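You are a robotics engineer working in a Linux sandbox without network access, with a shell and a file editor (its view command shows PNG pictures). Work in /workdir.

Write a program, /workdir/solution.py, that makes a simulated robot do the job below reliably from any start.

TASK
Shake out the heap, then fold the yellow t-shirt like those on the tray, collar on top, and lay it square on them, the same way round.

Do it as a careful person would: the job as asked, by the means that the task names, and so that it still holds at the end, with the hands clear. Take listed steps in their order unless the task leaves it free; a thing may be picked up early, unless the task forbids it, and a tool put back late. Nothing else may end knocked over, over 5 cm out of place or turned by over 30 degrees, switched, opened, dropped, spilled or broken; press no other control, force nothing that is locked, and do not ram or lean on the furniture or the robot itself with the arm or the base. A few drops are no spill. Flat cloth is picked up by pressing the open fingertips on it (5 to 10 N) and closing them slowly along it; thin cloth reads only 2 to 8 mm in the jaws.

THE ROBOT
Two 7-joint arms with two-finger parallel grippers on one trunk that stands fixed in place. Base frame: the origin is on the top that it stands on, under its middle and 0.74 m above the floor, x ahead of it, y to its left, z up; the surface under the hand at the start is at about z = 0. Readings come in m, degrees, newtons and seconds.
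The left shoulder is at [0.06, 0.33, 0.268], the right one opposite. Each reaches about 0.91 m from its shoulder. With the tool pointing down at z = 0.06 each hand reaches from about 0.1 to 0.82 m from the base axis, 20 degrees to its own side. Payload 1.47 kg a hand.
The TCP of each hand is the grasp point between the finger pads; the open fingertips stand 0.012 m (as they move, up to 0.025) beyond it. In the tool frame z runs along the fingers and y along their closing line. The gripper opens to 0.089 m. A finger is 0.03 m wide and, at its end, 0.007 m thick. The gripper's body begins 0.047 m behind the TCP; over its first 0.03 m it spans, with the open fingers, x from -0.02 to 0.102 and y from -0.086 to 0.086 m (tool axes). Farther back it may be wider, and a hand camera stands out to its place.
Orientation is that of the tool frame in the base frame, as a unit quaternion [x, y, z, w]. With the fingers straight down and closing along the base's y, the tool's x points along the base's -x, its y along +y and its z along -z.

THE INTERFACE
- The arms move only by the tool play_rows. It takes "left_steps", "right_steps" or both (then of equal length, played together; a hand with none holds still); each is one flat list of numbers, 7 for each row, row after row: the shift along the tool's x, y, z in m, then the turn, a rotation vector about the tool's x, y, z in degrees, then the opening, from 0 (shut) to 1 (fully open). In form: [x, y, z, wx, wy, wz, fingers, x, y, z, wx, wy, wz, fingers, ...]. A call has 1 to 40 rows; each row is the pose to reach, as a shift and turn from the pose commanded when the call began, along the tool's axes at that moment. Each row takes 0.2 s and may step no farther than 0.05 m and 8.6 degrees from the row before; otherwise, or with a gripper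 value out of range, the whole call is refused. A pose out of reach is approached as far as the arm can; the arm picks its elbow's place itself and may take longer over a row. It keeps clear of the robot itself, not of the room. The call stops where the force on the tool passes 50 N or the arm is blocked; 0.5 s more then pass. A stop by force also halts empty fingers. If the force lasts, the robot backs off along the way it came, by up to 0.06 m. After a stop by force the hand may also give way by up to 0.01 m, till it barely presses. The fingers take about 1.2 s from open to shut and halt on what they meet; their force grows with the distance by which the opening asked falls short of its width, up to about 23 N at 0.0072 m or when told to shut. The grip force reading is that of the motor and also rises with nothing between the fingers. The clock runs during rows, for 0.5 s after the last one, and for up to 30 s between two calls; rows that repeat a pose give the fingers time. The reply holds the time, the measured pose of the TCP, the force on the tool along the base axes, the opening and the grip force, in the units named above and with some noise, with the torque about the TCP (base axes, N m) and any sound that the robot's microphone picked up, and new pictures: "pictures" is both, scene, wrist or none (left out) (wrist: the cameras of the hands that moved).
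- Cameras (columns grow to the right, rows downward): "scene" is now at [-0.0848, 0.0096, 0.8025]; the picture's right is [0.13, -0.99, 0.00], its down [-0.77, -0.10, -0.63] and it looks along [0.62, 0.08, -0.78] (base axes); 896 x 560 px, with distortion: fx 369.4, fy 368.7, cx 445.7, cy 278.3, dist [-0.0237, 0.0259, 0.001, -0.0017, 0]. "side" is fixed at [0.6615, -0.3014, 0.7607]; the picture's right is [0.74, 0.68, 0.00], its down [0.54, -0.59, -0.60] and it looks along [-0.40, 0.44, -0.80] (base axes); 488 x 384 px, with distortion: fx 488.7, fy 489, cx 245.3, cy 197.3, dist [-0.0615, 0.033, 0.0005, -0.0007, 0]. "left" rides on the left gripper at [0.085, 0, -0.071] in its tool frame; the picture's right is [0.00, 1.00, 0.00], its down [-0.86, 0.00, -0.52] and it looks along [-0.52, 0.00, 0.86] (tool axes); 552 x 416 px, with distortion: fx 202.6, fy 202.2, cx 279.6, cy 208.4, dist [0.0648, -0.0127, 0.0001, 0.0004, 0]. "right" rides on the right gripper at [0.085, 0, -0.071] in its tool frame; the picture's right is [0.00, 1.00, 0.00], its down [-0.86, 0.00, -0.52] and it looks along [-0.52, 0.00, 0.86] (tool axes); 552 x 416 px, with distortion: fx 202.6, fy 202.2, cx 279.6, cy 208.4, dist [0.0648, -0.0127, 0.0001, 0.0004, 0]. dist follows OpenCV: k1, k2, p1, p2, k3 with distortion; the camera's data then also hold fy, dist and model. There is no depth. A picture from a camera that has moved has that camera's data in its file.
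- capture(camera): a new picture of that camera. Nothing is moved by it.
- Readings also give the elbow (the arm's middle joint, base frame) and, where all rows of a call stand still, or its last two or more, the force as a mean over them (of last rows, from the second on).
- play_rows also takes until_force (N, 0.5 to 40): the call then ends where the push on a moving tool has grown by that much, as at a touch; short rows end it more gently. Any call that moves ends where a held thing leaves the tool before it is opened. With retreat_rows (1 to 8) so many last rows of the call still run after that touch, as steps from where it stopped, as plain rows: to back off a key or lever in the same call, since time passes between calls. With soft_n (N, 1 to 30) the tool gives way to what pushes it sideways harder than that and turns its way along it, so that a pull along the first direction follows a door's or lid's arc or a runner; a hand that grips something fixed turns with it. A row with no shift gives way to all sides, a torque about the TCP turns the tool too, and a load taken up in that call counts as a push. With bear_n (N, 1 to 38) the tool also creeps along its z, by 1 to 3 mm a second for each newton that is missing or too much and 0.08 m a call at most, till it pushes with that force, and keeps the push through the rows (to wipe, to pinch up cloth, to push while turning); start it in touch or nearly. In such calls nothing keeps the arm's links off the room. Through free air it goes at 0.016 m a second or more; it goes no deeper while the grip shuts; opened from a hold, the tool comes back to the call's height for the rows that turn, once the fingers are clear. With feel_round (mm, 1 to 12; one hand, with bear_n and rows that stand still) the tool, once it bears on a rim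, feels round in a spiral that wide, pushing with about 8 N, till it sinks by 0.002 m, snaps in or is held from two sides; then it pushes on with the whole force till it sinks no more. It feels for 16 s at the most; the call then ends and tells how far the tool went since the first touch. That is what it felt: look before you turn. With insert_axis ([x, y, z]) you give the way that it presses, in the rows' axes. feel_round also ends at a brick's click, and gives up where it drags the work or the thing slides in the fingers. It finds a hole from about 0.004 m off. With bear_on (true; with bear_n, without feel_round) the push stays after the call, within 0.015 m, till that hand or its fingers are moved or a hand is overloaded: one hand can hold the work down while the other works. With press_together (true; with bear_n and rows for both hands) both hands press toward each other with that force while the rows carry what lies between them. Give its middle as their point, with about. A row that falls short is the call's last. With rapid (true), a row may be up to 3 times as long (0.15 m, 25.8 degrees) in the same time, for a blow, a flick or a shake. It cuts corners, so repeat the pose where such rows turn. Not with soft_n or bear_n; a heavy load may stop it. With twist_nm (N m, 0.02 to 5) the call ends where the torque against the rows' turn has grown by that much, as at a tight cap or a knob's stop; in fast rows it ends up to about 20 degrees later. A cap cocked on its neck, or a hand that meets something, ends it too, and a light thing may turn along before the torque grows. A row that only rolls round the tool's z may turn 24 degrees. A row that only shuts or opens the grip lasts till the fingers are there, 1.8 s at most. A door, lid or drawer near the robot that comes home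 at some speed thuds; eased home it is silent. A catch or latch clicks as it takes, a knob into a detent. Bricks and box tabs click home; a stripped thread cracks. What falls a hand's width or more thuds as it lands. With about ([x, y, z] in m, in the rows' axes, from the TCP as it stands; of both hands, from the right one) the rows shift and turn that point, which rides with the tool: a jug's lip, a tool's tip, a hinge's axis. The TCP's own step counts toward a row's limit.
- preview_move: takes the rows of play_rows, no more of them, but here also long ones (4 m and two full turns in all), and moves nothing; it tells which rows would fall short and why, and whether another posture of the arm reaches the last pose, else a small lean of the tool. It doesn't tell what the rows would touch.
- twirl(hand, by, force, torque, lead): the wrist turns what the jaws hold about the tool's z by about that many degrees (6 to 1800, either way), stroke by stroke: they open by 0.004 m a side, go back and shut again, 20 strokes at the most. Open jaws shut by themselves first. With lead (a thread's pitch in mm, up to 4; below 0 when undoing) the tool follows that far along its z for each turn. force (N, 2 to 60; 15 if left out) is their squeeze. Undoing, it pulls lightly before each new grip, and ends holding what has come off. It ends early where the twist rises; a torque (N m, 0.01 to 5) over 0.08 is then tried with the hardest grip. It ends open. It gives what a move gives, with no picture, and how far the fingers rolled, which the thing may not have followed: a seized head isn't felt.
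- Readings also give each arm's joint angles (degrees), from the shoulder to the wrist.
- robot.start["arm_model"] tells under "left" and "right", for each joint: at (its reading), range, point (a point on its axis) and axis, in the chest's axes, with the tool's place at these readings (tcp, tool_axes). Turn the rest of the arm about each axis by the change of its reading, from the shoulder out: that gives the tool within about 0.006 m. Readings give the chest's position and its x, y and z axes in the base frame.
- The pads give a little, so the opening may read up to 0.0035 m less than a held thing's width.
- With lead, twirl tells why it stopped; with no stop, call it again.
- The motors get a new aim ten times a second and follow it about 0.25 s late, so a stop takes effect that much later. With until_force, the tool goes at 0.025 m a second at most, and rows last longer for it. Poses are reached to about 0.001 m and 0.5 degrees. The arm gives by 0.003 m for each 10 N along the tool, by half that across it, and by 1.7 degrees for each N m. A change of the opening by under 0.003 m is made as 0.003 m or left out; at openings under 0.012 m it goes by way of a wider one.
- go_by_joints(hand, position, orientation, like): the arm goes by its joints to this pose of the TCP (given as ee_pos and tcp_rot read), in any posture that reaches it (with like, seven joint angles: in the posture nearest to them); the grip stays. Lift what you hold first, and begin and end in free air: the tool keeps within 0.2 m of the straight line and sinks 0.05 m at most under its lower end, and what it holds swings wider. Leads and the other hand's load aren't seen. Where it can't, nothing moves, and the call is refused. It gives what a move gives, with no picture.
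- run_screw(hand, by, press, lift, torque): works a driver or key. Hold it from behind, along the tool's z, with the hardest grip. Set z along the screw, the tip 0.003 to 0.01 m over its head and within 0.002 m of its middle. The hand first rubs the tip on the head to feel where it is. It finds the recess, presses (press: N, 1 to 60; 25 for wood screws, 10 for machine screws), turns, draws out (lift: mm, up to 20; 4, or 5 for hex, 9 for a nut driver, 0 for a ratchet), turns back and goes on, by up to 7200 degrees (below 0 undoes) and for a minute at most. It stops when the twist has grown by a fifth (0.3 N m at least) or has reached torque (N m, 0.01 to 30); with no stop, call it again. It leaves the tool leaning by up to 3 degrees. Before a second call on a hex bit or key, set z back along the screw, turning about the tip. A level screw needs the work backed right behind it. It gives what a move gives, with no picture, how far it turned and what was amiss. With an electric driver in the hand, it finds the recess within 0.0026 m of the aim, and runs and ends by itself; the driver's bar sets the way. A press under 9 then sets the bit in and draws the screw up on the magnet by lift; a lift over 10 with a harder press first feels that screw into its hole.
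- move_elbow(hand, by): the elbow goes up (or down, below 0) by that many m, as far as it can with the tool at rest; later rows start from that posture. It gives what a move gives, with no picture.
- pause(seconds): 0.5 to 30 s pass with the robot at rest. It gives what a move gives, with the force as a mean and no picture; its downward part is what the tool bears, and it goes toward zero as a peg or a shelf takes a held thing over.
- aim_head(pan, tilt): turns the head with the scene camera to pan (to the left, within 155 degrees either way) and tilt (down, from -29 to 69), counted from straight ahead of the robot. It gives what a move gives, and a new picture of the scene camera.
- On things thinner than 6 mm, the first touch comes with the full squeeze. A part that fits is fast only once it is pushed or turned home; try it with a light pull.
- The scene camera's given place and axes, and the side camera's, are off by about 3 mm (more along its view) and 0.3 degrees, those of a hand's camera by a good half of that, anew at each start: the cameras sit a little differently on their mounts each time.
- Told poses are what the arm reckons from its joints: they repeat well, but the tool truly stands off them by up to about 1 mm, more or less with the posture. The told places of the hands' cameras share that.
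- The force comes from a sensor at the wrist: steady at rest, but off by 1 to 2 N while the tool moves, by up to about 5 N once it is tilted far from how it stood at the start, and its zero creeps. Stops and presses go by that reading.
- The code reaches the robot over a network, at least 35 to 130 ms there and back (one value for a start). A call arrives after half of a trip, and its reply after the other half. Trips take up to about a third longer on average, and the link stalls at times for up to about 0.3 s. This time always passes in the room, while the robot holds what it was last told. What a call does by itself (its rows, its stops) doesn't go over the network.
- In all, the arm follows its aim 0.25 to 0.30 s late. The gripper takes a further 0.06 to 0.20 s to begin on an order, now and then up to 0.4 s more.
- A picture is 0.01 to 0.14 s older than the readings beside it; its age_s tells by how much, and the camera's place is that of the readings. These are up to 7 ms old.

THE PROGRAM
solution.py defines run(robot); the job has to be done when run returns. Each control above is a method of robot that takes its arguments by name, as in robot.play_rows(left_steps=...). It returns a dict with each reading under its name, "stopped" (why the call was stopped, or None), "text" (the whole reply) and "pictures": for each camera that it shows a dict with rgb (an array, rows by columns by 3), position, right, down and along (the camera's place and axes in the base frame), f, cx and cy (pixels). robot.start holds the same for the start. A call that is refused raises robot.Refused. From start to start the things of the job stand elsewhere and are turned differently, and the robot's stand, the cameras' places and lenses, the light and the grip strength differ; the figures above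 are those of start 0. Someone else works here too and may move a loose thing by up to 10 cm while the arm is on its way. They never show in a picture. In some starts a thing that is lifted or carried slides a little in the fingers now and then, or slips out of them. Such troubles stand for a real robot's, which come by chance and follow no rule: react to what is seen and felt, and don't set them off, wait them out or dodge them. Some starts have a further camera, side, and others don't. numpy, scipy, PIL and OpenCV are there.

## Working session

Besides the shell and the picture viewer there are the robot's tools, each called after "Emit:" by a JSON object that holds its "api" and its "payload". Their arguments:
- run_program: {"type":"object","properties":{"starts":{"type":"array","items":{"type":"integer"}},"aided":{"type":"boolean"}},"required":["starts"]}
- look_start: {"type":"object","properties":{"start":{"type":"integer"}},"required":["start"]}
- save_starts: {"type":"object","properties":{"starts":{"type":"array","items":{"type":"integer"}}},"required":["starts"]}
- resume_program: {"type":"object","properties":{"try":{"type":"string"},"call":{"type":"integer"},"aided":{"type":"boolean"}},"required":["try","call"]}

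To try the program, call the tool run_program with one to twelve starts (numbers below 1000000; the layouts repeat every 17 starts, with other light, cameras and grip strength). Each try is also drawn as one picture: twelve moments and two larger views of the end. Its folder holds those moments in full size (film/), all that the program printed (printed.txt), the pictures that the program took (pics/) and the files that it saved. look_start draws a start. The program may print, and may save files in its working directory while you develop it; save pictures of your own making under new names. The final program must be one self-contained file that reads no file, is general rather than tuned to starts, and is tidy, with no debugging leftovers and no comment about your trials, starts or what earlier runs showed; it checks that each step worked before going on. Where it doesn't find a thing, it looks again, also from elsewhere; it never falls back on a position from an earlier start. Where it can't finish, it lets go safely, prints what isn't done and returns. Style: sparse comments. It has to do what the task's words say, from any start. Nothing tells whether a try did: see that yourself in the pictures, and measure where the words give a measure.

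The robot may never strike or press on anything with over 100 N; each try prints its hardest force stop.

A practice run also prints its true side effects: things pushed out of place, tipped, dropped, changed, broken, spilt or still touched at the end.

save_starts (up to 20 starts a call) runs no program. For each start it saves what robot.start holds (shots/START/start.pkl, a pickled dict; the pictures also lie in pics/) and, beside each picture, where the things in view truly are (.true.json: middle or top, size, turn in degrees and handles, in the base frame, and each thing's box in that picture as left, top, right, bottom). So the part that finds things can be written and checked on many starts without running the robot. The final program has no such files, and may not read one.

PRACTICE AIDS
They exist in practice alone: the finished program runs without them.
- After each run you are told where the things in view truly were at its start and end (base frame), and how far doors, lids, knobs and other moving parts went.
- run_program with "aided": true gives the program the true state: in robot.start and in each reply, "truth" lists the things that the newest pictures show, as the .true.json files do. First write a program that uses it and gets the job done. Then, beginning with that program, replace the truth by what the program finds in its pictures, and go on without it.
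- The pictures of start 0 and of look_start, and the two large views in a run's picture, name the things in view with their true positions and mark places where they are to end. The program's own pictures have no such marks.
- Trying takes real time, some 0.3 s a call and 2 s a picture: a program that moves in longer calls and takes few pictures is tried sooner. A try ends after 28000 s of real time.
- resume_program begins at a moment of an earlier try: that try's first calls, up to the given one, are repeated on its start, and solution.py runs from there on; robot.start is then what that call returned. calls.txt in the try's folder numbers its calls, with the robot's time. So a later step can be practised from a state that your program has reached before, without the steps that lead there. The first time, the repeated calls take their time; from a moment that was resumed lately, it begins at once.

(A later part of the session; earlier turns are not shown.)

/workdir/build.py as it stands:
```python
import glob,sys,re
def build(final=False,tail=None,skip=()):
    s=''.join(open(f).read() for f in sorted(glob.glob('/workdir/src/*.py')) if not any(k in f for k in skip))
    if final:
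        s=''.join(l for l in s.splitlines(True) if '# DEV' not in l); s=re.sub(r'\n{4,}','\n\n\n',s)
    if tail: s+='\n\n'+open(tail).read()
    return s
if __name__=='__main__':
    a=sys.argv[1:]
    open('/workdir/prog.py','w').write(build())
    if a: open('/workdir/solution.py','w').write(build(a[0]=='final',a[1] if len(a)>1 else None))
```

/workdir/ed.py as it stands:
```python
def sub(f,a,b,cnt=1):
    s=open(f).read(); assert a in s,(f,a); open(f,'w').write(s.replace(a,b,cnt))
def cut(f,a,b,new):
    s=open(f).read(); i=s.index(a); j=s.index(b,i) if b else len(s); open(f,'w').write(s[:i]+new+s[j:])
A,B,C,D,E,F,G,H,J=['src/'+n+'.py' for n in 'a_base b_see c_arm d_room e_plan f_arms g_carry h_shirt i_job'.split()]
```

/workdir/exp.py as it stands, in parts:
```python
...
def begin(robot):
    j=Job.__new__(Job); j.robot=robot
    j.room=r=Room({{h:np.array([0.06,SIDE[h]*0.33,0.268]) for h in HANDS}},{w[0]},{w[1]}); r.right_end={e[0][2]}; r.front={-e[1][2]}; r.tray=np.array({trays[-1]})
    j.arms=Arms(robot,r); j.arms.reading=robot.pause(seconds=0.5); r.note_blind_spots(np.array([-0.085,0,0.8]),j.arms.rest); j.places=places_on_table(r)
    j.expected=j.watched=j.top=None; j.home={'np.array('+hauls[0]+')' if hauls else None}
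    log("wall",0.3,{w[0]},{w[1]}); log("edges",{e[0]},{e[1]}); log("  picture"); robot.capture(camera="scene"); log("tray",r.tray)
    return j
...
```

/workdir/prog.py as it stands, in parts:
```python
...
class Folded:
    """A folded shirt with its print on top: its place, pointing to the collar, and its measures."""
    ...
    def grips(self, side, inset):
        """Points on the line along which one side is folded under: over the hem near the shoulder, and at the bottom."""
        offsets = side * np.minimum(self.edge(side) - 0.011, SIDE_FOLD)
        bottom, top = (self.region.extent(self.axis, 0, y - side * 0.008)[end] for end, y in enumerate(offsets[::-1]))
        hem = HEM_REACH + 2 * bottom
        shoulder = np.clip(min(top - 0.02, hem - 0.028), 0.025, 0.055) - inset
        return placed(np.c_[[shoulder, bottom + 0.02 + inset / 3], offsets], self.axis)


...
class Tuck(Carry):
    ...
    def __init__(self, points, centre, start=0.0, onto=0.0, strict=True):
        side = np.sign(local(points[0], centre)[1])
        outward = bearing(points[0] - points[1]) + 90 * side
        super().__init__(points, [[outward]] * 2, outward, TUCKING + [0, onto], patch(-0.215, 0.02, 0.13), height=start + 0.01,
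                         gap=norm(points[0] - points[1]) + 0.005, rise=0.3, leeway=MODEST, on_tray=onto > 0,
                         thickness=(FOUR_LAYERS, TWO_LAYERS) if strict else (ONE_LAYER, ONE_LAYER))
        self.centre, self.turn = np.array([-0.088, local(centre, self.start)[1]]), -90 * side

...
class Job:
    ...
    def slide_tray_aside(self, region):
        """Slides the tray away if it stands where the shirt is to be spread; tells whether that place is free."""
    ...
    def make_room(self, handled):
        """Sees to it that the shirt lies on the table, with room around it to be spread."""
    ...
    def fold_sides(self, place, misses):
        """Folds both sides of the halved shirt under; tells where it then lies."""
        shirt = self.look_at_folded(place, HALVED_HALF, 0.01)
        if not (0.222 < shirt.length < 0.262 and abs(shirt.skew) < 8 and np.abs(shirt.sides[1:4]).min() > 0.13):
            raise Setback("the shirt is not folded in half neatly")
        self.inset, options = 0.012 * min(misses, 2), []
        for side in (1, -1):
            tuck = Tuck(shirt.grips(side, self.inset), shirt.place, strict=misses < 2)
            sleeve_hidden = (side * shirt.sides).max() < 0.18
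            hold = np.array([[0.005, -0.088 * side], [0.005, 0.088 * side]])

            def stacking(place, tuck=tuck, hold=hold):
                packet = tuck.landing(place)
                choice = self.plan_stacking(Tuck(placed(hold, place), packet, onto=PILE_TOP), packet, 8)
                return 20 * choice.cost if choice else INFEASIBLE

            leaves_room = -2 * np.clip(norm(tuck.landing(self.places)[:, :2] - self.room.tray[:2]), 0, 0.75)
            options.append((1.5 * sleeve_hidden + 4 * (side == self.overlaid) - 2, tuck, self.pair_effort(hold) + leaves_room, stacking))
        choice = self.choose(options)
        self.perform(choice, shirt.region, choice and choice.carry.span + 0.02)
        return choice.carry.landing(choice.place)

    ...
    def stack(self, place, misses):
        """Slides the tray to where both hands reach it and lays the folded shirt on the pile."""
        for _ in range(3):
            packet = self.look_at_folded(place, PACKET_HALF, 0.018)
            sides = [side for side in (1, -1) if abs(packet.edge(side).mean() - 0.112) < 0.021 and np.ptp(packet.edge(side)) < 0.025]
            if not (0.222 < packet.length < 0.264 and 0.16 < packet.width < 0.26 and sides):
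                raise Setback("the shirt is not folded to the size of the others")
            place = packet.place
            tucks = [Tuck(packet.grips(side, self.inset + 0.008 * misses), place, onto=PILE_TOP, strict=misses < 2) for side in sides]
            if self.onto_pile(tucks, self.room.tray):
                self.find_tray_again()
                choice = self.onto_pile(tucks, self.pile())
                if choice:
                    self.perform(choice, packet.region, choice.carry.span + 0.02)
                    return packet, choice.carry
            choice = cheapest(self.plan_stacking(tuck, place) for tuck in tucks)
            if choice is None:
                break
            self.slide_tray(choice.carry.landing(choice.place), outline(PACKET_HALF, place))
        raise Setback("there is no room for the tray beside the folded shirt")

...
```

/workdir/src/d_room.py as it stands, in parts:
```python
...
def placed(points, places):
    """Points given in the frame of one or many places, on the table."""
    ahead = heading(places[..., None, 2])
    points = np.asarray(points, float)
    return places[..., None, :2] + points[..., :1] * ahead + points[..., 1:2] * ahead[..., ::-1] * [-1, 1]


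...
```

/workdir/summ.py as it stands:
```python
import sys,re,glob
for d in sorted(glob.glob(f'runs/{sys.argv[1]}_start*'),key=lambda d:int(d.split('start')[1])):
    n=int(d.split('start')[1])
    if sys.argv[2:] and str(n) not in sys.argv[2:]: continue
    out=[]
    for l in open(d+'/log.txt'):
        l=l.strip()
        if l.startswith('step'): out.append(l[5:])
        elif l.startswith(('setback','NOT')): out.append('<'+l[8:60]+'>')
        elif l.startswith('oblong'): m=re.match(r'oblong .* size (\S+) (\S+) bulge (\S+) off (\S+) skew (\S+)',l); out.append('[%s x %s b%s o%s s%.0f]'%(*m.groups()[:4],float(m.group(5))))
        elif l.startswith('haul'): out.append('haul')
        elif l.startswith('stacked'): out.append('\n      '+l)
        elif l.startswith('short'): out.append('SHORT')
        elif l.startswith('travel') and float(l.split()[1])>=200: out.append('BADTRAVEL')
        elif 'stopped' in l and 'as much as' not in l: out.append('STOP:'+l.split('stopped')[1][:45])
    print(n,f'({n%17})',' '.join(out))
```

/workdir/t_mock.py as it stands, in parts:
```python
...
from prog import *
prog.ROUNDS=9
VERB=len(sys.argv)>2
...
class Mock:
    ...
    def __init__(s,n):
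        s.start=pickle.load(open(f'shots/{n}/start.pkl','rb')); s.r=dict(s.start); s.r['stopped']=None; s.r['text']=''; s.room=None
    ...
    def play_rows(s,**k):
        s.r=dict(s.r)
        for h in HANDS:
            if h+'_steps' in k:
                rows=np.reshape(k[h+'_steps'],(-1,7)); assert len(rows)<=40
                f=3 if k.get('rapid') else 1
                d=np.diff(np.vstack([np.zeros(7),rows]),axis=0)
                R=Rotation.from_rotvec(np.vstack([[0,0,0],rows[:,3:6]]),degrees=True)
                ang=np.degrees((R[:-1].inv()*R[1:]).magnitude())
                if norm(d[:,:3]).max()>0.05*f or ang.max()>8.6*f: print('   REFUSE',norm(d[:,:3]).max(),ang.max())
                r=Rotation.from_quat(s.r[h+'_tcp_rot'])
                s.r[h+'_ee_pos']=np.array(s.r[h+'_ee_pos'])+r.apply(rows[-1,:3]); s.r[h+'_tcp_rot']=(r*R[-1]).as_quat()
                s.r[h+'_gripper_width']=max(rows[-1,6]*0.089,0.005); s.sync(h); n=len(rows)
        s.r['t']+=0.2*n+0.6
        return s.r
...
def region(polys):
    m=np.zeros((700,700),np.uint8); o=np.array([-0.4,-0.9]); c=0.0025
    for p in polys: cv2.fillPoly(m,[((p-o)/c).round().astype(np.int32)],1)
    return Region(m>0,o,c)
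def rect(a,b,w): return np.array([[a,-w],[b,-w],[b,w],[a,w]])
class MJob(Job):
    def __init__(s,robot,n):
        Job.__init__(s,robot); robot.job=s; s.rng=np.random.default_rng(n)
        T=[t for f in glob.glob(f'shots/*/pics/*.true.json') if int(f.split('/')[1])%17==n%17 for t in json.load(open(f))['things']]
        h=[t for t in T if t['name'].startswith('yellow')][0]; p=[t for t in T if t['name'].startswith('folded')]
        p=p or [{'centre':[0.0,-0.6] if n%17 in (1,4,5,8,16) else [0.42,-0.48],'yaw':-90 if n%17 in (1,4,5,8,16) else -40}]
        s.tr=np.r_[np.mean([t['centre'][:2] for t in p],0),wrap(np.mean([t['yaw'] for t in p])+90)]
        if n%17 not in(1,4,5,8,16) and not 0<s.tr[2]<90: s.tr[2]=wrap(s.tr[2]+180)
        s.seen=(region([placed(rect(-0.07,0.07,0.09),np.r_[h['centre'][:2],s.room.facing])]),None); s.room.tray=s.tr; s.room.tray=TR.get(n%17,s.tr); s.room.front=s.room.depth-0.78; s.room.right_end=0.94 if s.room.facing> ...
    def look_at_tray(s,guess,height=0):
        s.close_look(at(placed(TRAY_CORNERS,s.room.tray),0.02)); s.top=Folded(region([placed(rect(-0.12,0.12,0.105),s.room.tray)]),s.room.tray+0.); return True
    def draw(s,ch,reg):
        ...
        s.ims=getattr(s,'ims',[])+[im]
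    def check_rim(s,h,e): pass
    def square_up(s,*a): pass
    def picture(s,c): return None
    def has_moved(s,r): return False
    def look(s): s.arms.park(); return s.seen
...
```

```bash
cd /workdir && python3 - <<'E'
from ed import *
sub('t_mock.py','s.top=Folded(region([placed(rect(-0.12,0.12,0.105),s.room.tray)]),s.room.tray+0.)','s.top=np.zeros(3)')
sub('t_mock.py',"    def check_rim(s,h,e): pass\n","    def check_rim(s,h,e): pass\n    def make_room(s,handled): s.slide_tray_aside(s.look()[0])\n")
sub('exp.py','j.expected=j.watched=j.top=None;','j.expected=j.watched=j.overlaid=None; j.top=np.zeros(3); j.inset=0;')
E
sed -n 72,110p t_mock.py; (timeout 550 python3 t_mock.py "[0,1,2,3,4,5,6,7,8]" > m1.txt 2>&1 &) ; timeout 550 python3 t_mock.py "[9,10,11,12,13,14,15,16]" > m2.txt 2>&1; sleep 20; cat m1.txt m2.txt | cut -c1-220
```

```text
        s.draw(ch,reg)
        Job.perform(s,ch,reg,*a,**k); c,p=ch.carry,ch.place; L=-c.profile[0,0]
        s.stage.append(f"{''.join(h[0] for h in ch.hands)}:{L:.2f}{'f' if c.leaves_flap else ''}/{ch.cost:.1f}")
        if len(ch.hands)==1: s.seen=(region([placed(rect(-L,0.015,0.05),p)]),None)
        elif c.gap==0.54:
            m=s.rng.choice([1,-1]); A=np.array([-0.365,0.16*m]); u=s.rng.random(); B=(np.array([0.09,-0.06])*u+(1-u)*np.array([-0.04,-0.225]))*[1,m]
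            an=bearing(B-A)+s.rng.choice([90,-90]); rot=p[2]-an
            sh=np.r_[p[:2]-turned((A+B)/2,rot),rot,an,(A-FLAT.centre)@heading(an)+0.012]
            pts=folded(FLAT.points[::3],sh); m=np.zeros((700,700),np.uint8); q=((pts-[-0.4,-0.9])/0.0025).round().astype(int); m[q[:,1],q[:,0]]=1
            s.seen=(Region(cv2.morphologyEx(m,cv2.MORPH_CLOSE,np.ones((5,5)))>0,np.array([-0.4,-0.9]),0.0025),sh[:3] if s.rng.random()<0.5 else None)
        elif c.gap==0.425 and len(c.profile)==4:
            side=c.sides[0]; pl=np.r_[placed([[-0.148,side*0.16]],p)[0],p[2]+90*side]
            pol=placed(SHIRT,pl); loc=local(pol,p); loc[:,0]=np.maximum(loc[:,0],-L-0.03)
            loc[:,0]=np.minimum(loc[:,0],0.0); over=dot(heading(c.ahead),c.start[:2]-reg.centre)<0; s.seen=(region([placed(loc,p)]),pl if (s.seen[1] is None)==over else None)
        elif isinstance(c,Tuck):
            pl=c.landing(p); s.seen=(region([placed(rect(-0.122,0.122,0.105),pl)]),np.r_[placed([[0.018,0]],pl)[0],pl[2]])
        else:
            pl=p+[0,0,180]; s.seen=(region([placed(rect(-0.122,0.122,0.17),pl),placed(rect(-0.06,0.05,0.2),pl)]),np.r_[placed([[0.018,0]],pl)[0],pl[2]])
_pt=prog.plan_travel
def pt(room,starts,goals):
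    p=_pt(room,starts,goals)
    if not p.feasible:
        import os; pickle.dump((room.facing,room.depth,room.right_end,starts,goals),open(f'/tmp/bad_{len(glob.glob("/tmp/bad_*"))}.pkl','wb'))
    return p
prog.plan_travel=pt
import os
_f=prog.find_table_edge
prog.find_table_edge=lambda p,f,d:_f(p,f,d) if len(f)>1 else (0,0,0)
prog.find_tray=lambda pic,g:(g,np.ones(4))
for n in eval(sys.argv[1]):
    t=time.time(); r=Mock(n); j=MJob(r,n)
    for step in (j.work,j.put_tray_back,j.arms.park):
        try: step()
        except (Hopeless,Setback) as e: print('   NOT DONE',e)
    pickle.dump(j.ims,open(f'/tmp/ims_{n}.pkl','wb'))
    print(n,'tray',j.tr.round(2),' '.join(j.stage),'sim',round(r.r['t']),'cpu',round(time.time()-t),flush=True)
    setback the shirt could not be shaken out flat
    setback the fingers caught too little cloth
    setback the fingers caught too little cloth
    setback there is no room for the tray beside the folded shirt
    setback the fingers caught too little cloth
    setback the fingers caught too little cloth
    setback the fingers caught too little cloth
    setback the fingers caught too little cloth
    setback there is no room for the tray beside the folded shirt
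    setback the fingers caught too little cloth
    setback the fingers caught too little cloth
    setback there is no room for the tray beside the folded shirt
    setback the fingers caught too little cloth
    setback the fingers caught too little cloth
    setback the fingers caught too little cloth
    setback the fingers caught too little cloth
0 tray [ 0.49 -0.51 47.  ] r:0.50/0.3 r:0.60/0.5 rl:0.30/3.2 lr:0.24/3.5 r:0.60/1.0 rl:0.30/3.9 lr:0.24/4.3 r:0.60/1.0 rl:0.30/4.6 lr:0.35f/2.7 lr:0.14/0.6 lr:0.06/-0.5 r:0.60/0.5 rl:0.30/3.2 rl:0.39f/2.0 lr:0.14/0.3 lr:
    setback the fingers caught too little cloth
    setback the fingers caught too little cloth
    setback the fingers caught too little cloth
    setback the fingers caught too little cloth
1 tray [ 0.14 -0.54  2.  ] r:0.50/0.1 l:0.60/0.3 rl:0.36/0.3 lr:0.36/1.0 l:0.60/0.3 rl:0.36/1.6 lr:0.39f/1.1 lr:0.14/0.2 rl:0.06/1.4 rl:0.06/1.9 sim 454 cpu 19
    setback the fingers caught too little cloth
    setback the fingers caught too little cloth
    setback the hands cannot reach the shirt as it lies
    setback the fingers caught too little cloth
    setback the fingers caught too little cloth
    setback the hands cannot reach the shirt as it lies
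    setback the fingers caught too little cloth
    setback the fingers caught too little cloth
    setback the hands cannot reach the shirt as it lies
    setback the fingers caught too little cloth
    setback the fingers caught too little cloth
    setback there is no room for the tray beside the folded shirt
    setback the fingers caught too little cloth
    setback the fingers caught too little cloth
    setback the hands cannot reach the shirt as it lies
   NOT DONE the shirt is not folded neatly on the pile
2 tray [ 0.36 -0.42 31.71] r:0.50/0.2 r:0.60/0.5 rl:0.36/0.9 rl:0.39f/1.1 rl:0.14/0.6 r:0.60/0.3 rl:0.36/0.9 rl:0.39f/1.2 rl:0.14/0.6 r:0.60/0.3 rl:0.36/0.9 rl:0.35/2.5 rl:0.14/0.8 r:0.60/0.3 rl:0.36/0.9 lr:0.39/2.3 lr:0
    setback the fingers caught too little cloth
    setback the fingers caught too little cloth
    setback the hands cannot reach the shirt as it lies
    setback the fingers caught too little cloth
    setback the fingers caught too little cloth
    setback there is no room for the tray beside the folded shirt
    setback the fingers caught too little cloth
    setback the fingers caught too little cloth
    setback the hands cannot reach the shirt as it lies
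    setback the fingers caught too little cloth
    setback the fingers caught too little cloth
    setback the hands cannot reach the shirt as it lies
    setback the fingers caught too little cloth
    setback the fingers caught too little cloth
    setback the hands cannot reach the shirt as it lies
   NOT DONE the shirt is not folded neatly on the pile
3 tray [ 0.38 -0.43 37.5 ] r:0.50/0.2 r:0.60/0.4 rl:0.36/0.7 rl:0.39f/0.9 rl:0.14/0.5 r:0.60/0.3 lr:0.36/1.4 lr:0.39/1.9 lr:0.14/0.6 lr:0.06/0.1 r:0.60/0.3 lr:0.36/1.4 rl:0.39f/1.2 rl:0.14/0.5 r:0.60/0.3 lr:0.36/1.4 rl:0
    setback the fingers caught too little cloth
    setback the fingers caught too little cloth
    setback the hands cannot reach the shirt as it lies
    setback the fingers caught too little cloth
    setback the fingers caught too little cloth
    setback the fingers caught too little cloth
    setback the fingers caught too little cloth
4 tray [ 0.  -0.6  0. ] r:0.50/0.2 l:0.60/0.4 lr:0.36/0.9 lr:0.39f/1.0 lr:0.14/0.6 l:0.60/0.2 rl:0.36/0.9 rl:0.39f/2.3 rl:0.39f/1.9 rl:0.14/1.1 rl:0.06/2.9 rl:0.06/1.2 sim 522 cpu 32
    setback the fingers caught too little cloth
    setback the fingers caught too little cloth
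    setback the fingers caught too little cloth
    setback the fingers caught too little cloth
5 tray [  0.1   -0.61 -22.  ] l:0.50/0.2 r:0.60/0.3 rl:0.30/1.7 lr:0.30/2.6 rl:0.39f/3.0 rl:0.39f/2.9 lr:0.14/1.2 rl:0.06/2.1 rl:0.06/1.5 sim 411 cpu 35
    setback the fingers caught too little cloth
    setback the fingers caught too little cloth
    setback the fingers caught too little cloth
    setback there is no room for the tray beside the folded shirt
    setback the fingers caught too little cloth
    setback the fingers caught too little cloth
    setback the fingers caught too little cloth
    setback there is no room for the tray beside the folded shirt
    setback the fingers caught too little cloth
    setback the fingers caught too little cloth
    setback the fingers caught too little cloth
    setback the fingers caught too little cloth
6 tray [ 0.35 -0.41 33.5 ] r:0.50/0.2 r:0.60/0.5 rl:0.36/1.1 lr:0.39/2.4 lr:0.14/0.7 lr:0.06/-0.1 r:0.60/0.4 rl:0.36/1.4 rl:0.36/2.3 lr:0.39f/1.2 lr:0.14/0.6 lr:0.06/-0.4 r:0.60/0.4 rl:0.36/1.4 rl:0.39f/2.0 rl:0.14/0.6 r
    setback the fingers caught too little cloth
    setback the fingers caught too little cloth
    setback the hands cannot reach the shirt as it lies
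    setback the fingers caught too little cloth
    setback the fingers caught too little cloth
    setback the hands cannot reach the shirt as it lies
    setback the fingers caught too little cloth
    setback the fingers caught too little cloth
    setback the hands cannot reach the shirt as it lies
    setback the fingers caught too little cloth
    setback the fingers caught too little cloth
    setback the hands cannot reach the shirt as it lies
    setback the fingers caught too little cloth
    setback the fingers caught too little cloth
    setback there is no room for the tray beside the folded shirt
   NOT DONE the shirt is not folded neatly on the pile
7 tray [ 0.42 -0.48 50.  ] r:0.50/0.2 r:0.60/0.4 lr:0.36/1.4 lr:0.39f/0.9 lr:0.14/0.6 r:0.60/0.5 rl:0.36/0.7 rl:0.39f/1.0 rl:0.14/0.6 r:0.60/0.3 rl:0.36/0.7 rl:0.36/1.4 rl:0.35/2.1 rl:0.14/0.7 r:0.60/0.3 rl:0.36/0.7 rl:0
    setback the fingers caught too little cloth
    setback the fingers caught too little cloth
    setback there is no room for the tray beside the folded shirt
    setback the fingers caught too little cloth
    setback the fingers caught too little cloth
    setback there is no room for the tray beside the folded shirt
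    setback the fingers caught too little cloth
    setback the fingers caught too little cloth
    setback there is no room for the tray beside the folded shirt
    setback the fingers caught too little cloth
    setback the fingers caught too little cloth
    setback the fingers caught too little cloth
    setback the fingers caught too little cloth
    setback there is no room for the tray beside the folded shirt
    setback the fingers caught too little cloth
    setback the fingers caught too little cloth
    setback the fingers caught too little cloth
    setback the fingers caught too little cloth
    setback there is no room for the tray beside the folded shirt
   NOT DONE the shirt is not folded neatly on the pile
9 tray [ 0.42 -0.48 50.  ] r:0.50/0.2 r:0.60/0.5 rl:0.36/2.7 lr:0.39f/1.4 lr:0.14/0.8 lr:0.06/-0.6 r:0.60/0.4 rl:0.36/2.7 lr:0.30/2.7 rl:0.39/1.6 rl:0.14/0.8 rl:0.06/0.1 r:0.60/0.3 rl:0.36/2.7 rl:0.39/3.2 rl:0.14/0.8 rl:
    setback the fingers caught too little cloth
    setback the fingers caught too little cloth
    setback there is no room for the tray beside the folded shirt
    setback the fingers caught too little cloth
    setback the fingers caught too little cloth
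    setback there is no room for the tray beside the folded shirt
    setback the fingers caught too little cloth
    setback the fingers caught too little cloth
    setback there is no room for the tray beside the folded shirt
    setback the fingers caught too little cloth
    setback the fingers caught too little cloth
    setback there is no room for the tray beside the folded shirt
    setback the fingers caught too little cloth
    setback the fingers caught too little cloth
    setback there is no room for the tray beside the folded shirt
   NOT DONE the shirt is not folded neatly on the pile
10 tray [ 0.34 -0.4  34.5 ] r:0.50/0.2 r:0.60/0.2 rl:0.36/0.8 lr:0.39f/1.4 lr:0.14/0.7 lr:0.06/-0.6 r:0.60/0.5 rl:0.36/0.8 rl:0.35/2.4 rl:0.14/0.8 rl:0.06/-0.2 r:0.60/0.4 rl:0.36/0.8 lr:0.36/1.6 r:0.60/0.5 rl:0.30/2.3 rl
    setback the fingers caught too little cloth
    setback the fingers caught too little cloth
    setback the hands cannot reach the shirt as it lies
    setback the fingers caught too little cloth
    setback the fingers caught too little cloth
    setback the hands cannot reach the shirt as it lies
    setback the fingers caught too little cloth
    setback the fingers caught too little cloth
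    setback the fingers caught too little cloth
    setback the fingers caught too little cloth
    setback there is no room for the tray beside the folded shirt
    setback the fingers caught too little cloth
    setback the fingers caught too little cloth
    setback the fingers caught too little cloth
    setback there is no room for the tray beside the folded shirt
    setback the fingers caught too little cloth
    setback the fingers caught too little cloth
    setback the fingers caught too little cloth
    setback the fingers caught too little cloth
11 tray [ 0.42 -0.48 50.  ] r:0.50/0.2 r:0.60/0.4 rl:0.36/0.9 rl:0.36/1.4 rl:0.39f/1.0 rl:0.14/0.5 r:0.60/0.3 rl:0.36/0.7 rl:0.39f/0.9 rl:0.14/0.5 r:0.60/0.3 rl:0.36/0.7 lr:0.39f/0.9 lr:0.14/0.5 lr:0.06/3.3 r:0.60/0.4 rl
    setback the fingers caught too little cloth
    setback the fingers caught too little cloth
    setback the fingers caught too little cloth
    setback the fingers caught too little cloth
12 tray [ 0.42 -0.48 50.  ] r:0.50/0.2 r:0.60/0.5 rl:0.36/2.6 rl:0.24/3.2 r:0.60/0.5 rl:0.36/3.3 lr:0.39f/1.3 lr:0.14/0.7 lr:0.06/0.4 lr:0.06/1.8 sim 440 cpu 37
    setback the fingers caught too little cloth
    setback the fingers caught too little cloth
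    setback there is no room for the tray beside the folded shirt
    setback the fingers caught too little cloth
    setback the fingers caught too little cloth
   BAD TRAVEL 201.3
    setback the fingers caught too little cloth
    setback the fingers caught too little cloth
    setback there is no room for the tray beside the folded shirt
    setback the fingers caught too little cloth
    setback the fingers caught too little cloth
    setback the fingers caught too little cloth
    setback the fingers caught too little cloth
13 tray [ 0.39 -0.52 46.  ] r:0.50/0.2 r:0.60/0.5 rl:0.36/1.0 lr:0.39f/1.6 lr:0.14/0.6 lr:0.06/0.1 r:0.60/0.5 rl:0.36/1.0 rl:0.39f/2.1 rl:0.14/0.9 rl:0.06/-0.1 r:0.60/0.4 lr:0.36/1.6 lr:0.39f/1.4 lr:0.14/0.6 lr:0.06/-0.3
    setback the fingers caught too little cloth
    setback the fingers caught too little cloth
    setback the fingers caught too little cloth
    setback the fingers caught too little cloth
    setback there is no room for the tray beside the folded shirt
    setback the fingers caught too little cloth
    setback the fingers caught too little cloth
    setback the fingers caught too little cloth
    setback there is no room for the tray beside the folded shirt
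    setback the fingers caught too little cloth
    setback the fingers caught too little cloth
    setback there is no room for the tray beside the folded shirt
    setback the fingers caught too little cloth
    setback the fingers caught too little cloth
    setback the fingers caught too little cloth
    setback there is no room for the tray beside the folded shirt
    setback the fingers caught too little cloth
    setback the fingers caught too little cloth
    setback there is no room for the tray beside the folded shirt
   NOT DONE the shirt is not folded neatly on the pile
14 tray [ 0.43 -0.53 60.  ] r:0.50/0.3 r:0.60/0.5 rl:0.24/3.6 lr:0.39f/2.6 rl:0.14/0.4 rl:0.06/1.6 r:0.60/0.4 rl:0.24/4.4 rl:0.39/3.1 rl:0.39f/2.3 rl:0.14/1.4 rl:0.06/-0.2 r:0.60/0.4 rl:0.30/4.3 lr:0.39f/3.2 lr:0.39f/2.0
    setback the fingers caught too little cloth
    setback the fingers caught too little cloth
    setback the hands cannot reach the shirt as it lies
    setback the fingers caught too little cloth
    setback the fingers caught too little cloth
    setback the fingers caught too little cloth
    setback the fingers caught too little cloth
15 tray [ 0.41 -0.47 66.5 ] r:0.50/0.2 r:0.60/0.5 lr:0.36/1.5 lr:0.36/1.5 rl:0.35/2.2 rl:0.14/0.7 r:0.60/0.3 lr:0.36/1.5 lr:0.39/2.3 lr:0.14/0.8 lr:0.06/0.0 lr:0.06/1.6 sim 531 cpu 42
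```

```bash
cd /workdir && sed -i 's/max(rows\[-1,6\]\*0.089,0.005)/max(rows[-1,6]*0.089,0.006)/; s/prog.ROUNDS=9/prog.ROUNDS=12; prog.ATTEMPTS=1/' t_mock.py && (timeout 550 python3 t_mock.py "[0,1,2,3,4,5,6,7,8]" > m1.txt 2>&1 &) ; timeout 550 python3 t_mock.py "[9,10,11,12,13,14,15,16]" > m2.txt 2>&1; sleep 45; cat m1.txt m2.txt | cut -c1-220
```

```text
0 tray [ 0.49 -0.51 47.  ] r:0.50/0.3 r:0.60/0.5 rl:0.30/3.2 lr:0.24/3.5 r:0.60/1.0 rl:0.30/3.9 lr:0.24/4.3 r:0.60/1.0 rl:0.30/4.6 lr:0.35f/2.7 lr:0.14/0.6 lr:0.06/-1.0 lr:0.06/1.0 sim 397 cpu 49
1 tray [ 0.14 -0.54  2.  ] r:0.50/0.1 l:0.60/0.3 rl:0.36/0.3 lr:0.36/1.0 l:0.60/0.3 rl:0.36/1.6 lr:0.39f/1.1 lr:0.14/0.2 lr:0.06/-1.3 lr:0.06/0.9 sim 329 cpu 12
2 tray [ 0.36 -0.42 31.71] r:0.50/0.2 r:0.60/0.5 rl:0.36/0.9 rl:0.39f/1.1 rl:0.14/0.6 rl:0.06/-0.7 rl:0.06/1.0 sim 253 cpu 10
3 tray [ 0.38 -0.43 37.5 ] r:0.50/0.2 r:0.60/0.4 rl:0.36/0.7 rl:0.39f/0.9 rl:0.14/0.5 rl:0.06/-0.7 rl:0.06/1.0 sim 253 cpu 12
4 tray [ 0.  -0.6  0. ] r:0.50/0.2 l:0.60/0.4 lr:0.36/0.9 lr:0.39f/1.0 lr:0.14/0.6 lr:0.06/-0.5 lr:0.06/1.4 sim 255 cpu 11
5 tray [  0.1   -0.61 -22.  ] l:0.50/0.2 r:0.60/0.3 rl:0.30/1.7 lr:0.30/2.6 rl:0.39f/3.0 rl:0.39f/2.9 lr:0.14/1.2 rl:0.06/2.4 rl:0.06/1.3 sim 330 cpu 26
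6 tray [ 0.35 -0.41 33.5 ] r:0.50/0.2 r:0.60/0.5 rl:0.36/1.1 lr:0.39/2.4 lr:0.14/0.7 lr:0.06/-1.2 lr:0.06/1.1 sim 254 cpu 14
7 tray [ 0.42 -0.48 50.  ] r:0.50/0.2 r:0.60/0.4 lr:0.36/1.4 lr:0.39f/0.9 lr:0.14/0.6 lr:0.06/-1.1 lr:0.06/1.0 sim 240 cpu 11
8 tray [ 0.  -0.6  0. ] l:0.50/0.3 r:0.60/0.7 rl:0.30/3.8 rl:0.30/5.1 lr:0.35f/3.8 lr:0.35f/5.1 lr:0.14/1.4 lr:0.06/4.6 rl:0.06/4.1 sim 364 cpu 36
9 tray [ 0.42 -0.48 50.  ] r:0.50/0.2 r:0.60/0.5 rl:0.36/2.7 lr:0.39f/1.4 lr:0.14/0.8 lr:0.06/-1.0 lr:0.06/1.0 sim 242 cpu 14
10 tray [ 0.34 -0.4  34.5 ] r:0.50/0.2 r:0.60/0.2 rl:0.36/0.8 lr:0.39f/1.4 lr:0.14/0.7 lr:0.06/-0.9 lr:0.06/1.0 sim 256 cpu 11
11 tray [ 0.42 -0.48 50.  ] r:0.50/0.2 r:0.60/0.4 rl:0.36/0.9 rl:0.36/1.4 rl:0.39f/1.0 rl:0.14/0.5 rl:0.06/-0.6 rl:0.06/1.0 sim 274 cpu 14
12 tray [ 0.42 -0.48 50.  ] r:0.50/0.2 r:0.60/0.5 rl:0.36/2.6 rl:0.24/3.2 r:0.60/0.5 rl:0.36/3.3 lr:0.39f/1.3 lr:0.14/0.7 lr:0.06/-1.1 lr:0.06/1.0 sim 331 cpu 30
13 tray [ 0.39 -0.52 46.  ] r:0.50/0.2 r:0.60/0.5 rl:0.36/1.0 lr:0.39f/1.6 lr:0.14/0.6 lr:0.06/-1.0 lr:0.06/1.1 sim 226 cpu 12
14 tray [ 0.43 -0.53 60.  ] r:0.50/0.3 r:0.60/0.5 rl:0.24/3.6 lr:0.39f/2.6 rl:0.14/0.4 lr:0.06/-0.6 lr:0.06/1.6 sim 243 cpu 20
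15 tray [ 0.41 -0.47 66.5 ] r:0.50/0.2 r:0.60/0.5 lr:0.36/1.5 lr:0.36/1.5 rl:0.35/2.2 rl:0.14/0.7 rl:0.06/-0.9 rl:0.06/1.0 sim 271 cpu 15
    setback the hands cannot reach the shirt as it lies
   NOT DONE the shirt is not folded neatly on the pile
16 tray [ 0.  -0.6  0. ] l:0.50/0.3 r:0.60/0.6 rl:0.24/8.0 rl:0.24/9.7 lr:0.23/12.3 lr:0.35f/7.8 lr:0.35f/5.4 lr:0.14/1.5 sim 262 cpu 47
```

```bash
cd /workdir && python3 - <<'E'
from ed import *
sub(J,'super().__init__(points, [[outward]] * 2, outward,','super().__init__(points, [outward + np.array([0, 30, -30])] * 2, outward,')
sub(J,'self.inset, options = 0.012 * min(misses, 2), []','self.inset, options = 0.018 * (misses > 0), []')
sub(J,'packet.grips(side, self.inset + 0.008 * misses)','packet.grips(side, max(self.inset, 0.012 * (misses > 0)))')
sub(H,'bottom + 0.02 + inset / 3]','bottom + 0.02]')
E
python3 build.py; sed -i 's/max(rows\[-1,6\]\*0.089,0.006)/max(rows[-1,6]*0.089,float(os.environ.get("W",0.006)))/' t_mock.py; export W=0.005; (timeout 550 python3 t_mock.py "[0,1,2,3,4,5,6,7,8]" > m1.txt 2>&1 &) ; timeout 550 python3 t_mock.py "[9,10,11,12,13,14,15,16]" > m2.txt 2>&1; sleep 45; cat m1.txt m2.txt | grep -v "too little" | sed 's/tray.*0.14/../' | cut -c1-220
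```

```text
0 ../0.6 lr:0.06/-0.9 lr:0.06/1.1 sim 470 cpu 64
1 ../0.2 lr:0.06/-1.3 lr:0.06/1.0 sim 406 cpu 23
2 ../0.6 rl:0.06/-0.6 rl:0.06/1.0 sim 330 cpu 24
3 ../0.5 rl:0.06/-0.8 rl:0.06/0.8 sim 327 cpu 24
4 ../0.6 lr:0.06/-0.6 lr:0.06/1.4 sim 327 cpu 24
5 ../1.2 rl:0.06/2.5 rl:0.06/2.9 sim 463 cpu 47
6 ../0.7 lr:0.06/-1.2 lr:0.06/1.1 sim 327 cpu 32
7 ../0.6 lr:0.06/-1.2 lr:0.06/1.1 sim 313 cpu 28
8 ../1.4 lr:0.06/1.7 rl:0.06/2.7 sim 451 cpu 59
9 ../0.8 lr:0.06/-1.0 lr:0.06/1.0 sim 316 cpu 29
10 ../0.7 lr:0.06/-1.0 lr:0.06/1.1 sim 330 cpu 27
11 ../0.5 rl:0.06/-0.6 rl:0.06/1.1 sim 349 cpu 26
12 ../0.7 lr:0.06/-1.1 lr:0.06/1.1 sim 402 cpu 48
13 ../0.6 lr:0.06/-1.0 lr:0.06/1.1 sim 298 cpu 28
14 ../0.4 lr:0.06/-0.9 lr:0.06/1.5 sim 306 cpu 42
15 ../0.7 rl:0.06/-0.8 rl:0.06/1.0 sim 349 cpu 34
   BAD TRAVEL 205.0
16 ../1.5 lr:0.06/3.6 rl:0.06/3.2 sim 512 cpu 109
```

```bash
cd /workdir && python3 build.py dev && python3 - <<'E'
from ed import *
sub('summ.py',"elif l.startswith('stacked'): out.append('\\n      '+l)","elif l.startswith('stacked'): out.append('\\n      '+l+'\\n     ')\n        elif l.startswith('carry') and l.split('travel ')[1].startswith('0.0'): out.append('ASIDE')")
E
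```

```text
(no output)
```

Emit:
{"api": "run_program", "payload": {"starts": [7,11,15,22,25,12,13,14], "aided": true}}

```text
start 7: the program ran to its end; ended at 955 s after 374 calls; force stops 0; side effects: none; picture: runs/026_start7/film.png
truly, at the start (base frame, m): yellow t-shirt middle [0.551, -0.001, 0.038], its own corners (two of the hem, then the upper outer ends) [[0.614, 0.056, 0.002], [0.568, -0.022, 0.002], [0.465, 0.054, 0.001], [0.645, -0.007, 0.001]], the middle of its top edge [0.446, -0.027, 0.001], 17% lying open; tea towel middle [0.695, -0.011, 0.635], its own corners [[0.85, -0.156, 0.483], [0.561, 0.144, 0.475], [0.543, 0.128, 0.481], [0.822, -0.162, 0.47]], 6% lying open
truly, at the end (base frame, m): yellow t-shirt middle [0.395, -0.576, 0.055], its own corners (two of the hem, then the upper outer ends) [[0.448, -0.509, 0.051], [0.49, -0.541, 0.051], [0.449, -0.524, 0.052], [0.415, -0.531, 0.051]], the middle of its top edge [0.497, -0.534, 0.055], 27% lying open; folded yellow t-shirt middle [0.474, -0.544, 0.039], turned -59.0 degrees; folded yellow t-shirt middle [0.481, -0.539, 0.018], turned -65.0 degrees; cream parts tray middle [0.477, -0.542, 0.006], turned -64.0 degrees
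Not done: the tray is no longer seen

start 11: the program ran to its end; ended at 999 s after 398 calls; force stops 0; side effects: none; picture: runs/026_start11/film.png
truly, at the start (base frame, m): yellow t-shirt middle [0.467, 0.079, 0.038], its own corners (two of the hem, then the upper outer ends) [[0.547, 0.109, 0.002], [0.475, 0.054, 0.002], [0.406, 0.161, 0.001], [0.552, 0.04, 0.001]], the middle of its top edge [0.36, 0.093, 0.001], 17% lying open
truly, at the end (base frame, m): yellow t-shirt middle [0.508, -0.526, 0.065], its own corners (two of the hem, then the upper outer ends) [[0.533, -0.411, 0.051], [0.502, -0.459, 0.051], [0.514, -0.521, 0.051], [0.545, -0.496, 0.066]], the middle of its top edge [0.598, -0.426, 0.058], 27% lying open; folded yellow t-shirt middle [0.508, -0.521, 0.039], turned -33.0 degrees; folded yellow t-shirt middle [0.507, -0.505, 0.018], turned -36.0 degrees; cream parts tray middle [0.509, -0.515, 0.006], turned -34.0 degrees

start 15: the program ran to its end; ended at 515 s after 218 calls; force stops 0; side effects: none; picture: runs/026_start15/film.png
truly, at the start (base frame, m): yellow t-shirt middle [0.544, -0.004, 0.038], its own corners (two of the hem, then the upper outer ends) [[0.605, 0.056, 0.002], [0.563, -0.023, 0.002], [0.455, 0.045, 0.001], [0.639, -0.003, 0.001]], the middle of its top edge [0.442, -0.037, 0.001], 17% lying open; tea towel middle [0.695, -0.011, 0.635], its own corners [[0.85, -0.156, 0.483], [0.561, 0.144, 0.475], [0.543, 0.128, 0.481], [0.822, -0.162, 0.47]], 6% lying open
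truly, at the end (base frame, m): yellow t-shirt middle [0.359, -0.547, 0.053], its own corners (two of the hem, then the upper outer ends) [[0.315, -0.415, 0.034], [0.383, -0.501, 0.056], [0.391, -0.507, 0.057], [0.361, -0.465, 0.054]], the middle of its top edge [0.354, -0.487, 0.063], 23% lying open; folded yellow t-shirt middle [0.411, -0.461, 0.039], turned -19.0 degrees; folded yellow t-shirt middle [0.415, -0.44, 0.018], turned -22.0 degrees; cream parts tray middle [0.41, -0.46, 0.006], turned -21.0 degrees

start 22: the program ran to its end; ended at 2028 s after 751 calls; force stops 1, the hardest at 65 N; side effects: tee tray was pushed out of place; picture: runs/026_start22/film.png
truly, at the start (base frame, m): yellow t-shirt middle [0.36, -0.205, 0.038], its own corners (two of the hem, then the upper outer ends) [[0.444, -0.213, 0.002], [0.356, -0.232, 0.002], [0.34, -0.105, 0.001], [0.42, -0.277, 0.001]], the middle of its top edge [0.269, -0.146, 0.001], 17% lying open; tea towel middle [0.534, -0.349, 0.635], its own corners [[0.54, -0.561, 0.483], [0.549, -0.145, 0.475], [0.524, -0.143, 0.481], [0.517, -0.545, 0.47]], 6% lying open
truly, at the end (base frame, m): yellow t-shirt middle [0.357, 0.1, 0.016], its own corners (two of the hem, then the upper outer ends) [[0.4, -0.051, 0.003], [0.354, 0.049, 0.002], [0.348, 0.095, 0.001], [0.358, 0.086, 0.01]], the middle of its top edge [0.312, -0.019, 0.002], 27% lying open; folded yellow t-shirt middle [0.32, -0.622, 0.039], turned -179.0 degrees; folded yellow t-shirt middle [0.324, -0.627, 0.018], turned 178.0 degrees; cream parts tray middle [0.323, -0.624, 0.006], turned 180.0 degrees; tea towel middle [0.534, -0.349, 0.635], its own corners [[0.54, -0.561, 0.483], [0.549, -0.145, 0.475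], [0.524, -0.143, 0.481], [0.517, -0.545, 0.47]], 6% lying open
Not done: the shirt is not folded neatly on the pile
Not done: the tray could not be slid to its place

start 25: the program ran to its end; ended at 2636 s after 481 calls; force stops 58, the hardest at 68 N; side effects: none; picture: runs/026_start25/film.png
truly, at the start (base frame, m): yellow t-shirt middle [0.394, -0.218, 0.038], its own corners (two of the hem, then the upper outer ends) [[0.476, -0.241, 0.002], [0.386, -0.244, 0.002], [0.393, -0.116, 0.001], [0.44, -0.301, 0.001]], the middle of its top edge [0.316, -0.145, 0.001], 17% lying open; tea towel middle [0.484, -0.399, 0.635], its own corners [[0.49, -0.611, 0.483], [0.499, -0.195, 0.475], [0.474, -0.193, 0.481], [0.467, -0.595, 0.47]], 6% lying open
truly, at the end (base frame, m): yellow t-shirt middle [0.382, 0.057, 0.007], its own corners (two of the hem, then the upper outer ends) [[0.217, -0.057, 0.006], [0.467, -0.243, 0.003], [0.216, -0.006, 0.001], [0.346, 0.289, 0.012]], the middle of its top edge [0.365, 0.24, 0.002], 52% lying open; tea towel middle [0.484, -0.399, 0.635], its own corners [[0.49, -0.611, 0.483], [0.499, -0.195, 0.475], [0.474, -0.193, 0.481], [0.467, -0.595, 0.47]], 6% lying open
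Not done: the shirt is not folded neatly on the pile

start 12: the program ran to its end; ended at 838 s after 324 calls; force stops 0; side effects: none; picture: runs/026_start12/film.png
truly, at the start (base frame, m): yellow t-shirt middle [0.546, -0.012, 0.038], its own corners (two of the hem, then the upper outer ends) [[0.626, 0.018, 0.002], [0.554, -0.038, 0.002], [0.485, 0.069, 0.001], [0.631, -0.052, 0.001]], the middle of its top edge [0.439, 0.001, 0.001], 17% lying open
truly, at the end (base frame, m): yellow t-shirt middle [0.47, -0.52, 0.063], its own corners (two of the hem, then the upper outer ends) [[0.529, -0.448, 0.051], [0.545, -0.489, 0.051], [0.464, -0.523, 0.05], [0.457, -0.484, 0.064]], the middle of its top edge [0.578, -0.456, 0.042], 29% lying open; folded yellow t-shirt middle [0.471, -0.523, 0.039], turned -51.0 degrees; folded yellow t-shirt middle [0.478, -0.518, 0.018], turned -53.0 degrees; cream parts tray middle [0.482, -0.513, 0.006], turned -52.0 degrees

start 13: the program ran to its end; ended at 1773 s after 695 calls; force stops 0; side effects: none; picture: runs/026_start13/film.png
truly, at the start (base frame, m): yellow t-shirt middle [0.474, -0.042, 0.038], its own corners (two of the hem, then the upper outer ends) [[0.52, 0.03, 0.002], [0.496, -0.057, 0.002], [0.376, -0.013, 0.001], [0.566, -0.022, 0.001]], the middle of its top edge [0.38, -0.095, 0.001], 17% lying open; folded yellow t-shirt middle [0.385, -0.527, 0.039], turned -43.0 degrees; folded yellow t-shirt middle [0.388, -0.517, 0.018], turned -45.0 degrees; cream parts tray middle [0.387, -0.521, 0.006], turned -44.0 degrees
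truly, at the end (base frame, m): yellow t-shirt middle [0.315, 0.041, 0.017], its own corners (two of the hem, then the upper outer ends) [[0.354, 0.053, 0.008], [0.375, -0.061, 0.002], [0.261, 0.056, 0.001], [0.253, 0.098, 0.025]], the middle of its top edge [0.211, 0.183, 0.002], 30% lying open; folded yellow t-shirt middle [0.385, -0.527, 0.039], turned -43.0 degrees; folded yellow t-shirt middle [0.388, -0.517, 0.018], turned -45.0 degrees; cream parts tray middle [0.387, -0.521, 0.006], turned -44.0 degrees
Not done: the shirt is not folded neatly on the pile

start 14: the program ran to its end; ended at 589 s after 247 calls; force stops 1, the hardest at 50 N; side effects: none; picture: runs/026_start14/film.png
truly, at the start (base frame, m): yellow t-shirt middle [0.548, 0.015, 0.038], its own corners (two of the hem, then the upper outer ends) [[0.621, 0.058, 0.002], [0.561, -0.009, 0.002], [0.473, 0.085, 0.001], [0.639, -0.008, 0.001]], the middle of its top edge [0.44, 0.009, 0.001], 17% lying open; folded yellow t-shirt middle [0.431, -0.542, 0.039], turned -29.0 degrees; folded yellow t-shirt middle [0.429, -0.526, 0.018], turned -31.0 degrees
truly, at the end (base frame, m): yellow t-shirt middle [0.408, -0.539, 0.063], its own corners (two of the hem, then the upper outer ends) [[0.461, -0.446, 0.051], [0.485, -0.486, 0.051], [0.403, -0.515, 0.065], [0.43, -0.518, 0.05]], the middle of its top edge [0.447, -0.427, 0.051], 28% lying open; folded yellow t-shirt middle [0.432, -0.53, 0.039], turned -26.0 degrees; folded yellow t-shirt middle [0.429, -0.517, 0.018], turned -30.0 degrees; cream parts tray middle [0.432, -0.526, 0.006], turned -29.0 degrees
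```

```bash
cd /workdir; python3 summ.py 026 | sed 's/the fingers caught too little cloth/thin/g; s/the shirt is not folded //g; s/STOP: in row [0-9]* /STOP/g' | cut -c1-1500
```

```text
7 (7) heap tip ends tip BADTRAVEL ends ends side waist [0.244 x 0.389 b0.021 o-0.01 s-5] <thin> [0.245 x 0.379 b0.023 o-0.004 s-6] [0.235 x 0.212 b0.031 o-0.016 s-10] <to the size of the others> tip tip ends ends side waist [0.237 x 0.394 b0.027 o0.011 s2] <thin> [0.239 x 0.386 b0.026 o0.007 s1] [0.236 x 0.227 b0.027 o0.012 s-1] haul [0.237 x 0.227 b0.027 o0.012 s-1] <thin> [0.234 x 0.223 b0.029 o0.017 s3] 
      stacked reach [0.018, 0.01] along -0.013 across 0.001 turn 4.597 flags 1.0560411
      
      stacked reach [0.013, 0.004] along 0.004 across -0.007 turn 3.725 flags 1.0533283
      haul STOP(right hand): the held thing left  haul < the tray is no longer seen>
11 (11) heap tip ends <thin> ends <thin> tip ends STOP(right hand): the held thing left t STOP(right hand): the held thing left t SHORT <the right hand did not get where it should> tip ends side side waist [0.255 x 0.41 b0.037 o-0.016 s0] <thin> [0.258 x 0.402 b0.041 o-0.022 s2] <thin> [0.258 x 0.401 b0.04 o-0.023 s2] STOP(right hand): the held thing left t STOP(right hand): the held thing left t <the cloth is not in the fingers> heap tip ends ends side side waist [0.245 x 0.389 b0.028 o-0.024 s-5] <thin> [0.248 x 0.39 b0.037 o-0.029 s-4] <thin> [0.252 x 0.382 b0.037 o-0.021 s-5] [0.252 x 0.179 b0.016 o0.021 s1] haul [0.252 x 0.179 b0.016 o0.022 s1] 
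      stacked reach [0.014, -0.005] along -0.002 across -0.005 turn -2.897 flags 1.1345041
      haul
12 (12) heap tip ends side waist [0.238 x 0.393 b0.03 o0.017 s1] <thin> [0.242 x 0.381 b0.032 o0.011 s2] <thin> [0.241 x 0.381 b0.037 o0.009 s2] [0.266 x 0.208 b0.075 o0.032 s13] <to the size of the others> tip tip ends side side waist [0.24 x 0.387 b0.035 o0.024 s1] <thin> [0.242 x 0.374 b0.035 o0.017 s2] <thin> [0.242 x 0.372 b0.035 o0.016 s3] [0.237 x 0.213 b0.024 o0.031 s15] haul STOP(right hand): the held thing left  SHORT haul [0.238 x 0.214 b0.025 o0.031 s15] 
      stacked reach [-0.002, 0.01] along 0.006 across -0.006 turn -3.175 flags 1.0585995
      haul STOP(right hand): the held thing left  SHORT haul
13 (13) heap tip ends side side waist [0.24 x 0.329 b0.019 o0.016 s2] <thin> [0.242 x 0.326 b0.025 o0.012 s2] <thin> [0.243 x 0.329 b0.028 o0.01 s3] STOP(right hand): the held thing left t STOP(right hand): the held thing left t <the cloth is not in the fingers> heap tip ends ends side side waist [0.254 x 0.398 b0.037 o-0.018 s-2] <thin> [0.261 x 0.384 b0.033 o-0.025 s-0] [0.268 x 0.205 b0.026 o0.034 s26] <to the size of the others> tip <thin> tip tip ends side waist <the folded shirt does not show its print> tip ends <the cloth is not in the fingers> tip ends <thin> ends ends tip ends ends tip ends side waist [0.242 x 0.34 b0.015 o0.006 s-1] <the folded shirt does not show its print> tip tip ends <thin> ends side waist [0.239 x 0.342 b0.02 o0.022 s3] <thin> [0.245 x 0.332 b0.018 o0.015 s4] <thin> [0.244 x 0.33 b0.022 o0.012 s4] [0.318 x 0.179 b0.089 o0.016 s-20] <to the size of the others> < neatly on the pile>
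14 (14) heap tip ends side tip ends side side waist [0.248 x 0.349 b0.024 o-0.015 s-2] <thin> [0.249 x 0.341 b0.025 o-0.01 s-0] [0.248 x 0.196 b0.013 o-0.014 s-2] haul [0.249 x 0.197 b0.016 o-0.014 s-3] 
      stacked reach [0.004, 0.005] along 0.003 across 0.012 turn -2.242 flags 1.0892979
      haul STOP(right hand): the held thing left  SHORT haul STOP(right hand): the held thing left  SHORT haul STOP(right hand): the force on the tool haul
15 (15) haul heap tip ends ends side side waist [0.238 x 0.377 b0.026 o-0.026 s-2] <thin> [0.251 x 0.367 b0.026 o-0.017 s-3] <thin> [0.251 x 0.363 b0.028 o-0.016 s-2] [0.241 x 0.215 b0.025 o-0.019 s-6] haul [0.239 x 0.215 b0.027 o-0.021 s-8] 
      stacked reach [-0.0, 0.017] along -0.004 across 0.007 turn 4.928 flags 0.9942755
      
      stacked reach [-0.002, 0.005] along -0.003 across 0.013 turn -0.086 flags 1.0498115
      haul
22 (5) heap tip ends side waist [0.239 x 0.385 b0.046 o0.025 s2] <thin> [0.24 x 0.382 b0.05 o0.019 s1] <thin> [0.241 x 0.378 b0.05 o0.015 s1] [0.243 x 0.19 b0.016 o0.019 s4] haul [0.243 x 0.19 b0.017 o0.019 s4] STOP(right hand): the force on the too STOP(right hand): the force on the too SHORT <the right hand did not get where it should> BADTRAVEL haul tip <thin> tip tip ends side side waist [0.239 x 0.364 b0.036 o-0.025 s-3] <thin> [0.24 x 0.354 b0.034 o-0.021 s-2] <thin> [0.239 x 0.349 b0.033 o-0.018 s-3] <the cloth is not in the fingers> heap tip ends ends side side waist <the folded shirt does not show its print> tip tip ends side waist [0.241 x 0.403 b0.023 o-0.0 s0] <thin> [0.245 x 0.386 b0.026 o-0.007 s2] <thin> [0.242 x 0.385 b0.028 o-0.01 s2] [0.234 x 0.2 b0.026 o0.027 s0] haul [0.234 x 0.199 b0.025 o0.029 s0] <to the size of the others> haul tip tip tip ends ends side side waist [0.242 x 0.401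 b0.027 o-0.001 s-4] <thin> [0.244 x 0.39 b0.033 o-0.007 s-2] <thin> [0.243 x 0.382 b0.028 o-0.013 s1] [0.238 x 0.208 b0.033 o0.001 s-2] <to the size of the others> < neatly on the pile> < the tray could not be slid to its place>
25 (8) heap tip ends tip ends side STOP(right hand): the force on the too STOP(right hand): the force on the too SHORT <the right hand did not get where it should> BADTRAVEL side STOP(left hand): the force on the tool STOP(left hand): the force on the tool SHORT <the right hand did not get where it should> BADTRAVEL side STOP(left hand): the force on the tool STOP(left hand): the force on the tool SHORT <the right hand did not get where it should> BADTRAVEL side STOP(left hand): the force on the tool STOP(left hand): the force on the tool SHORT <the right hand did not get where it should> BADTRAVEL side STOP(right hand): the force on the too STOP(right hand): the force on the too SHORT <the right hand did not get where it should> BADTRAVEL side STOP(left hand): the force on the tool STOP(left hand): the force on the tool SHORT <the right hand did not get where it should> BADTRAVEL side STOP(right hand): the force on the too STOP(right hand): the force on the too SHORT <the right hand did not get where it should> BADTRAVEL side STOP(left hand): the force on the tool STOP(left hand): the force on the tool SHORT <the right hand did not get where it should> BADTRAVEL side STOP(left hand): the force on the tool STOP(left hand): the force on the tool SHORT <the right hand did not get where it should> BADTRAVEL <the shirt could not be shaken out flat> side STOP(left hand): the force on the tool STOP(left hand): the force on the tool SHORT <the right hand did not get where it should>
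```

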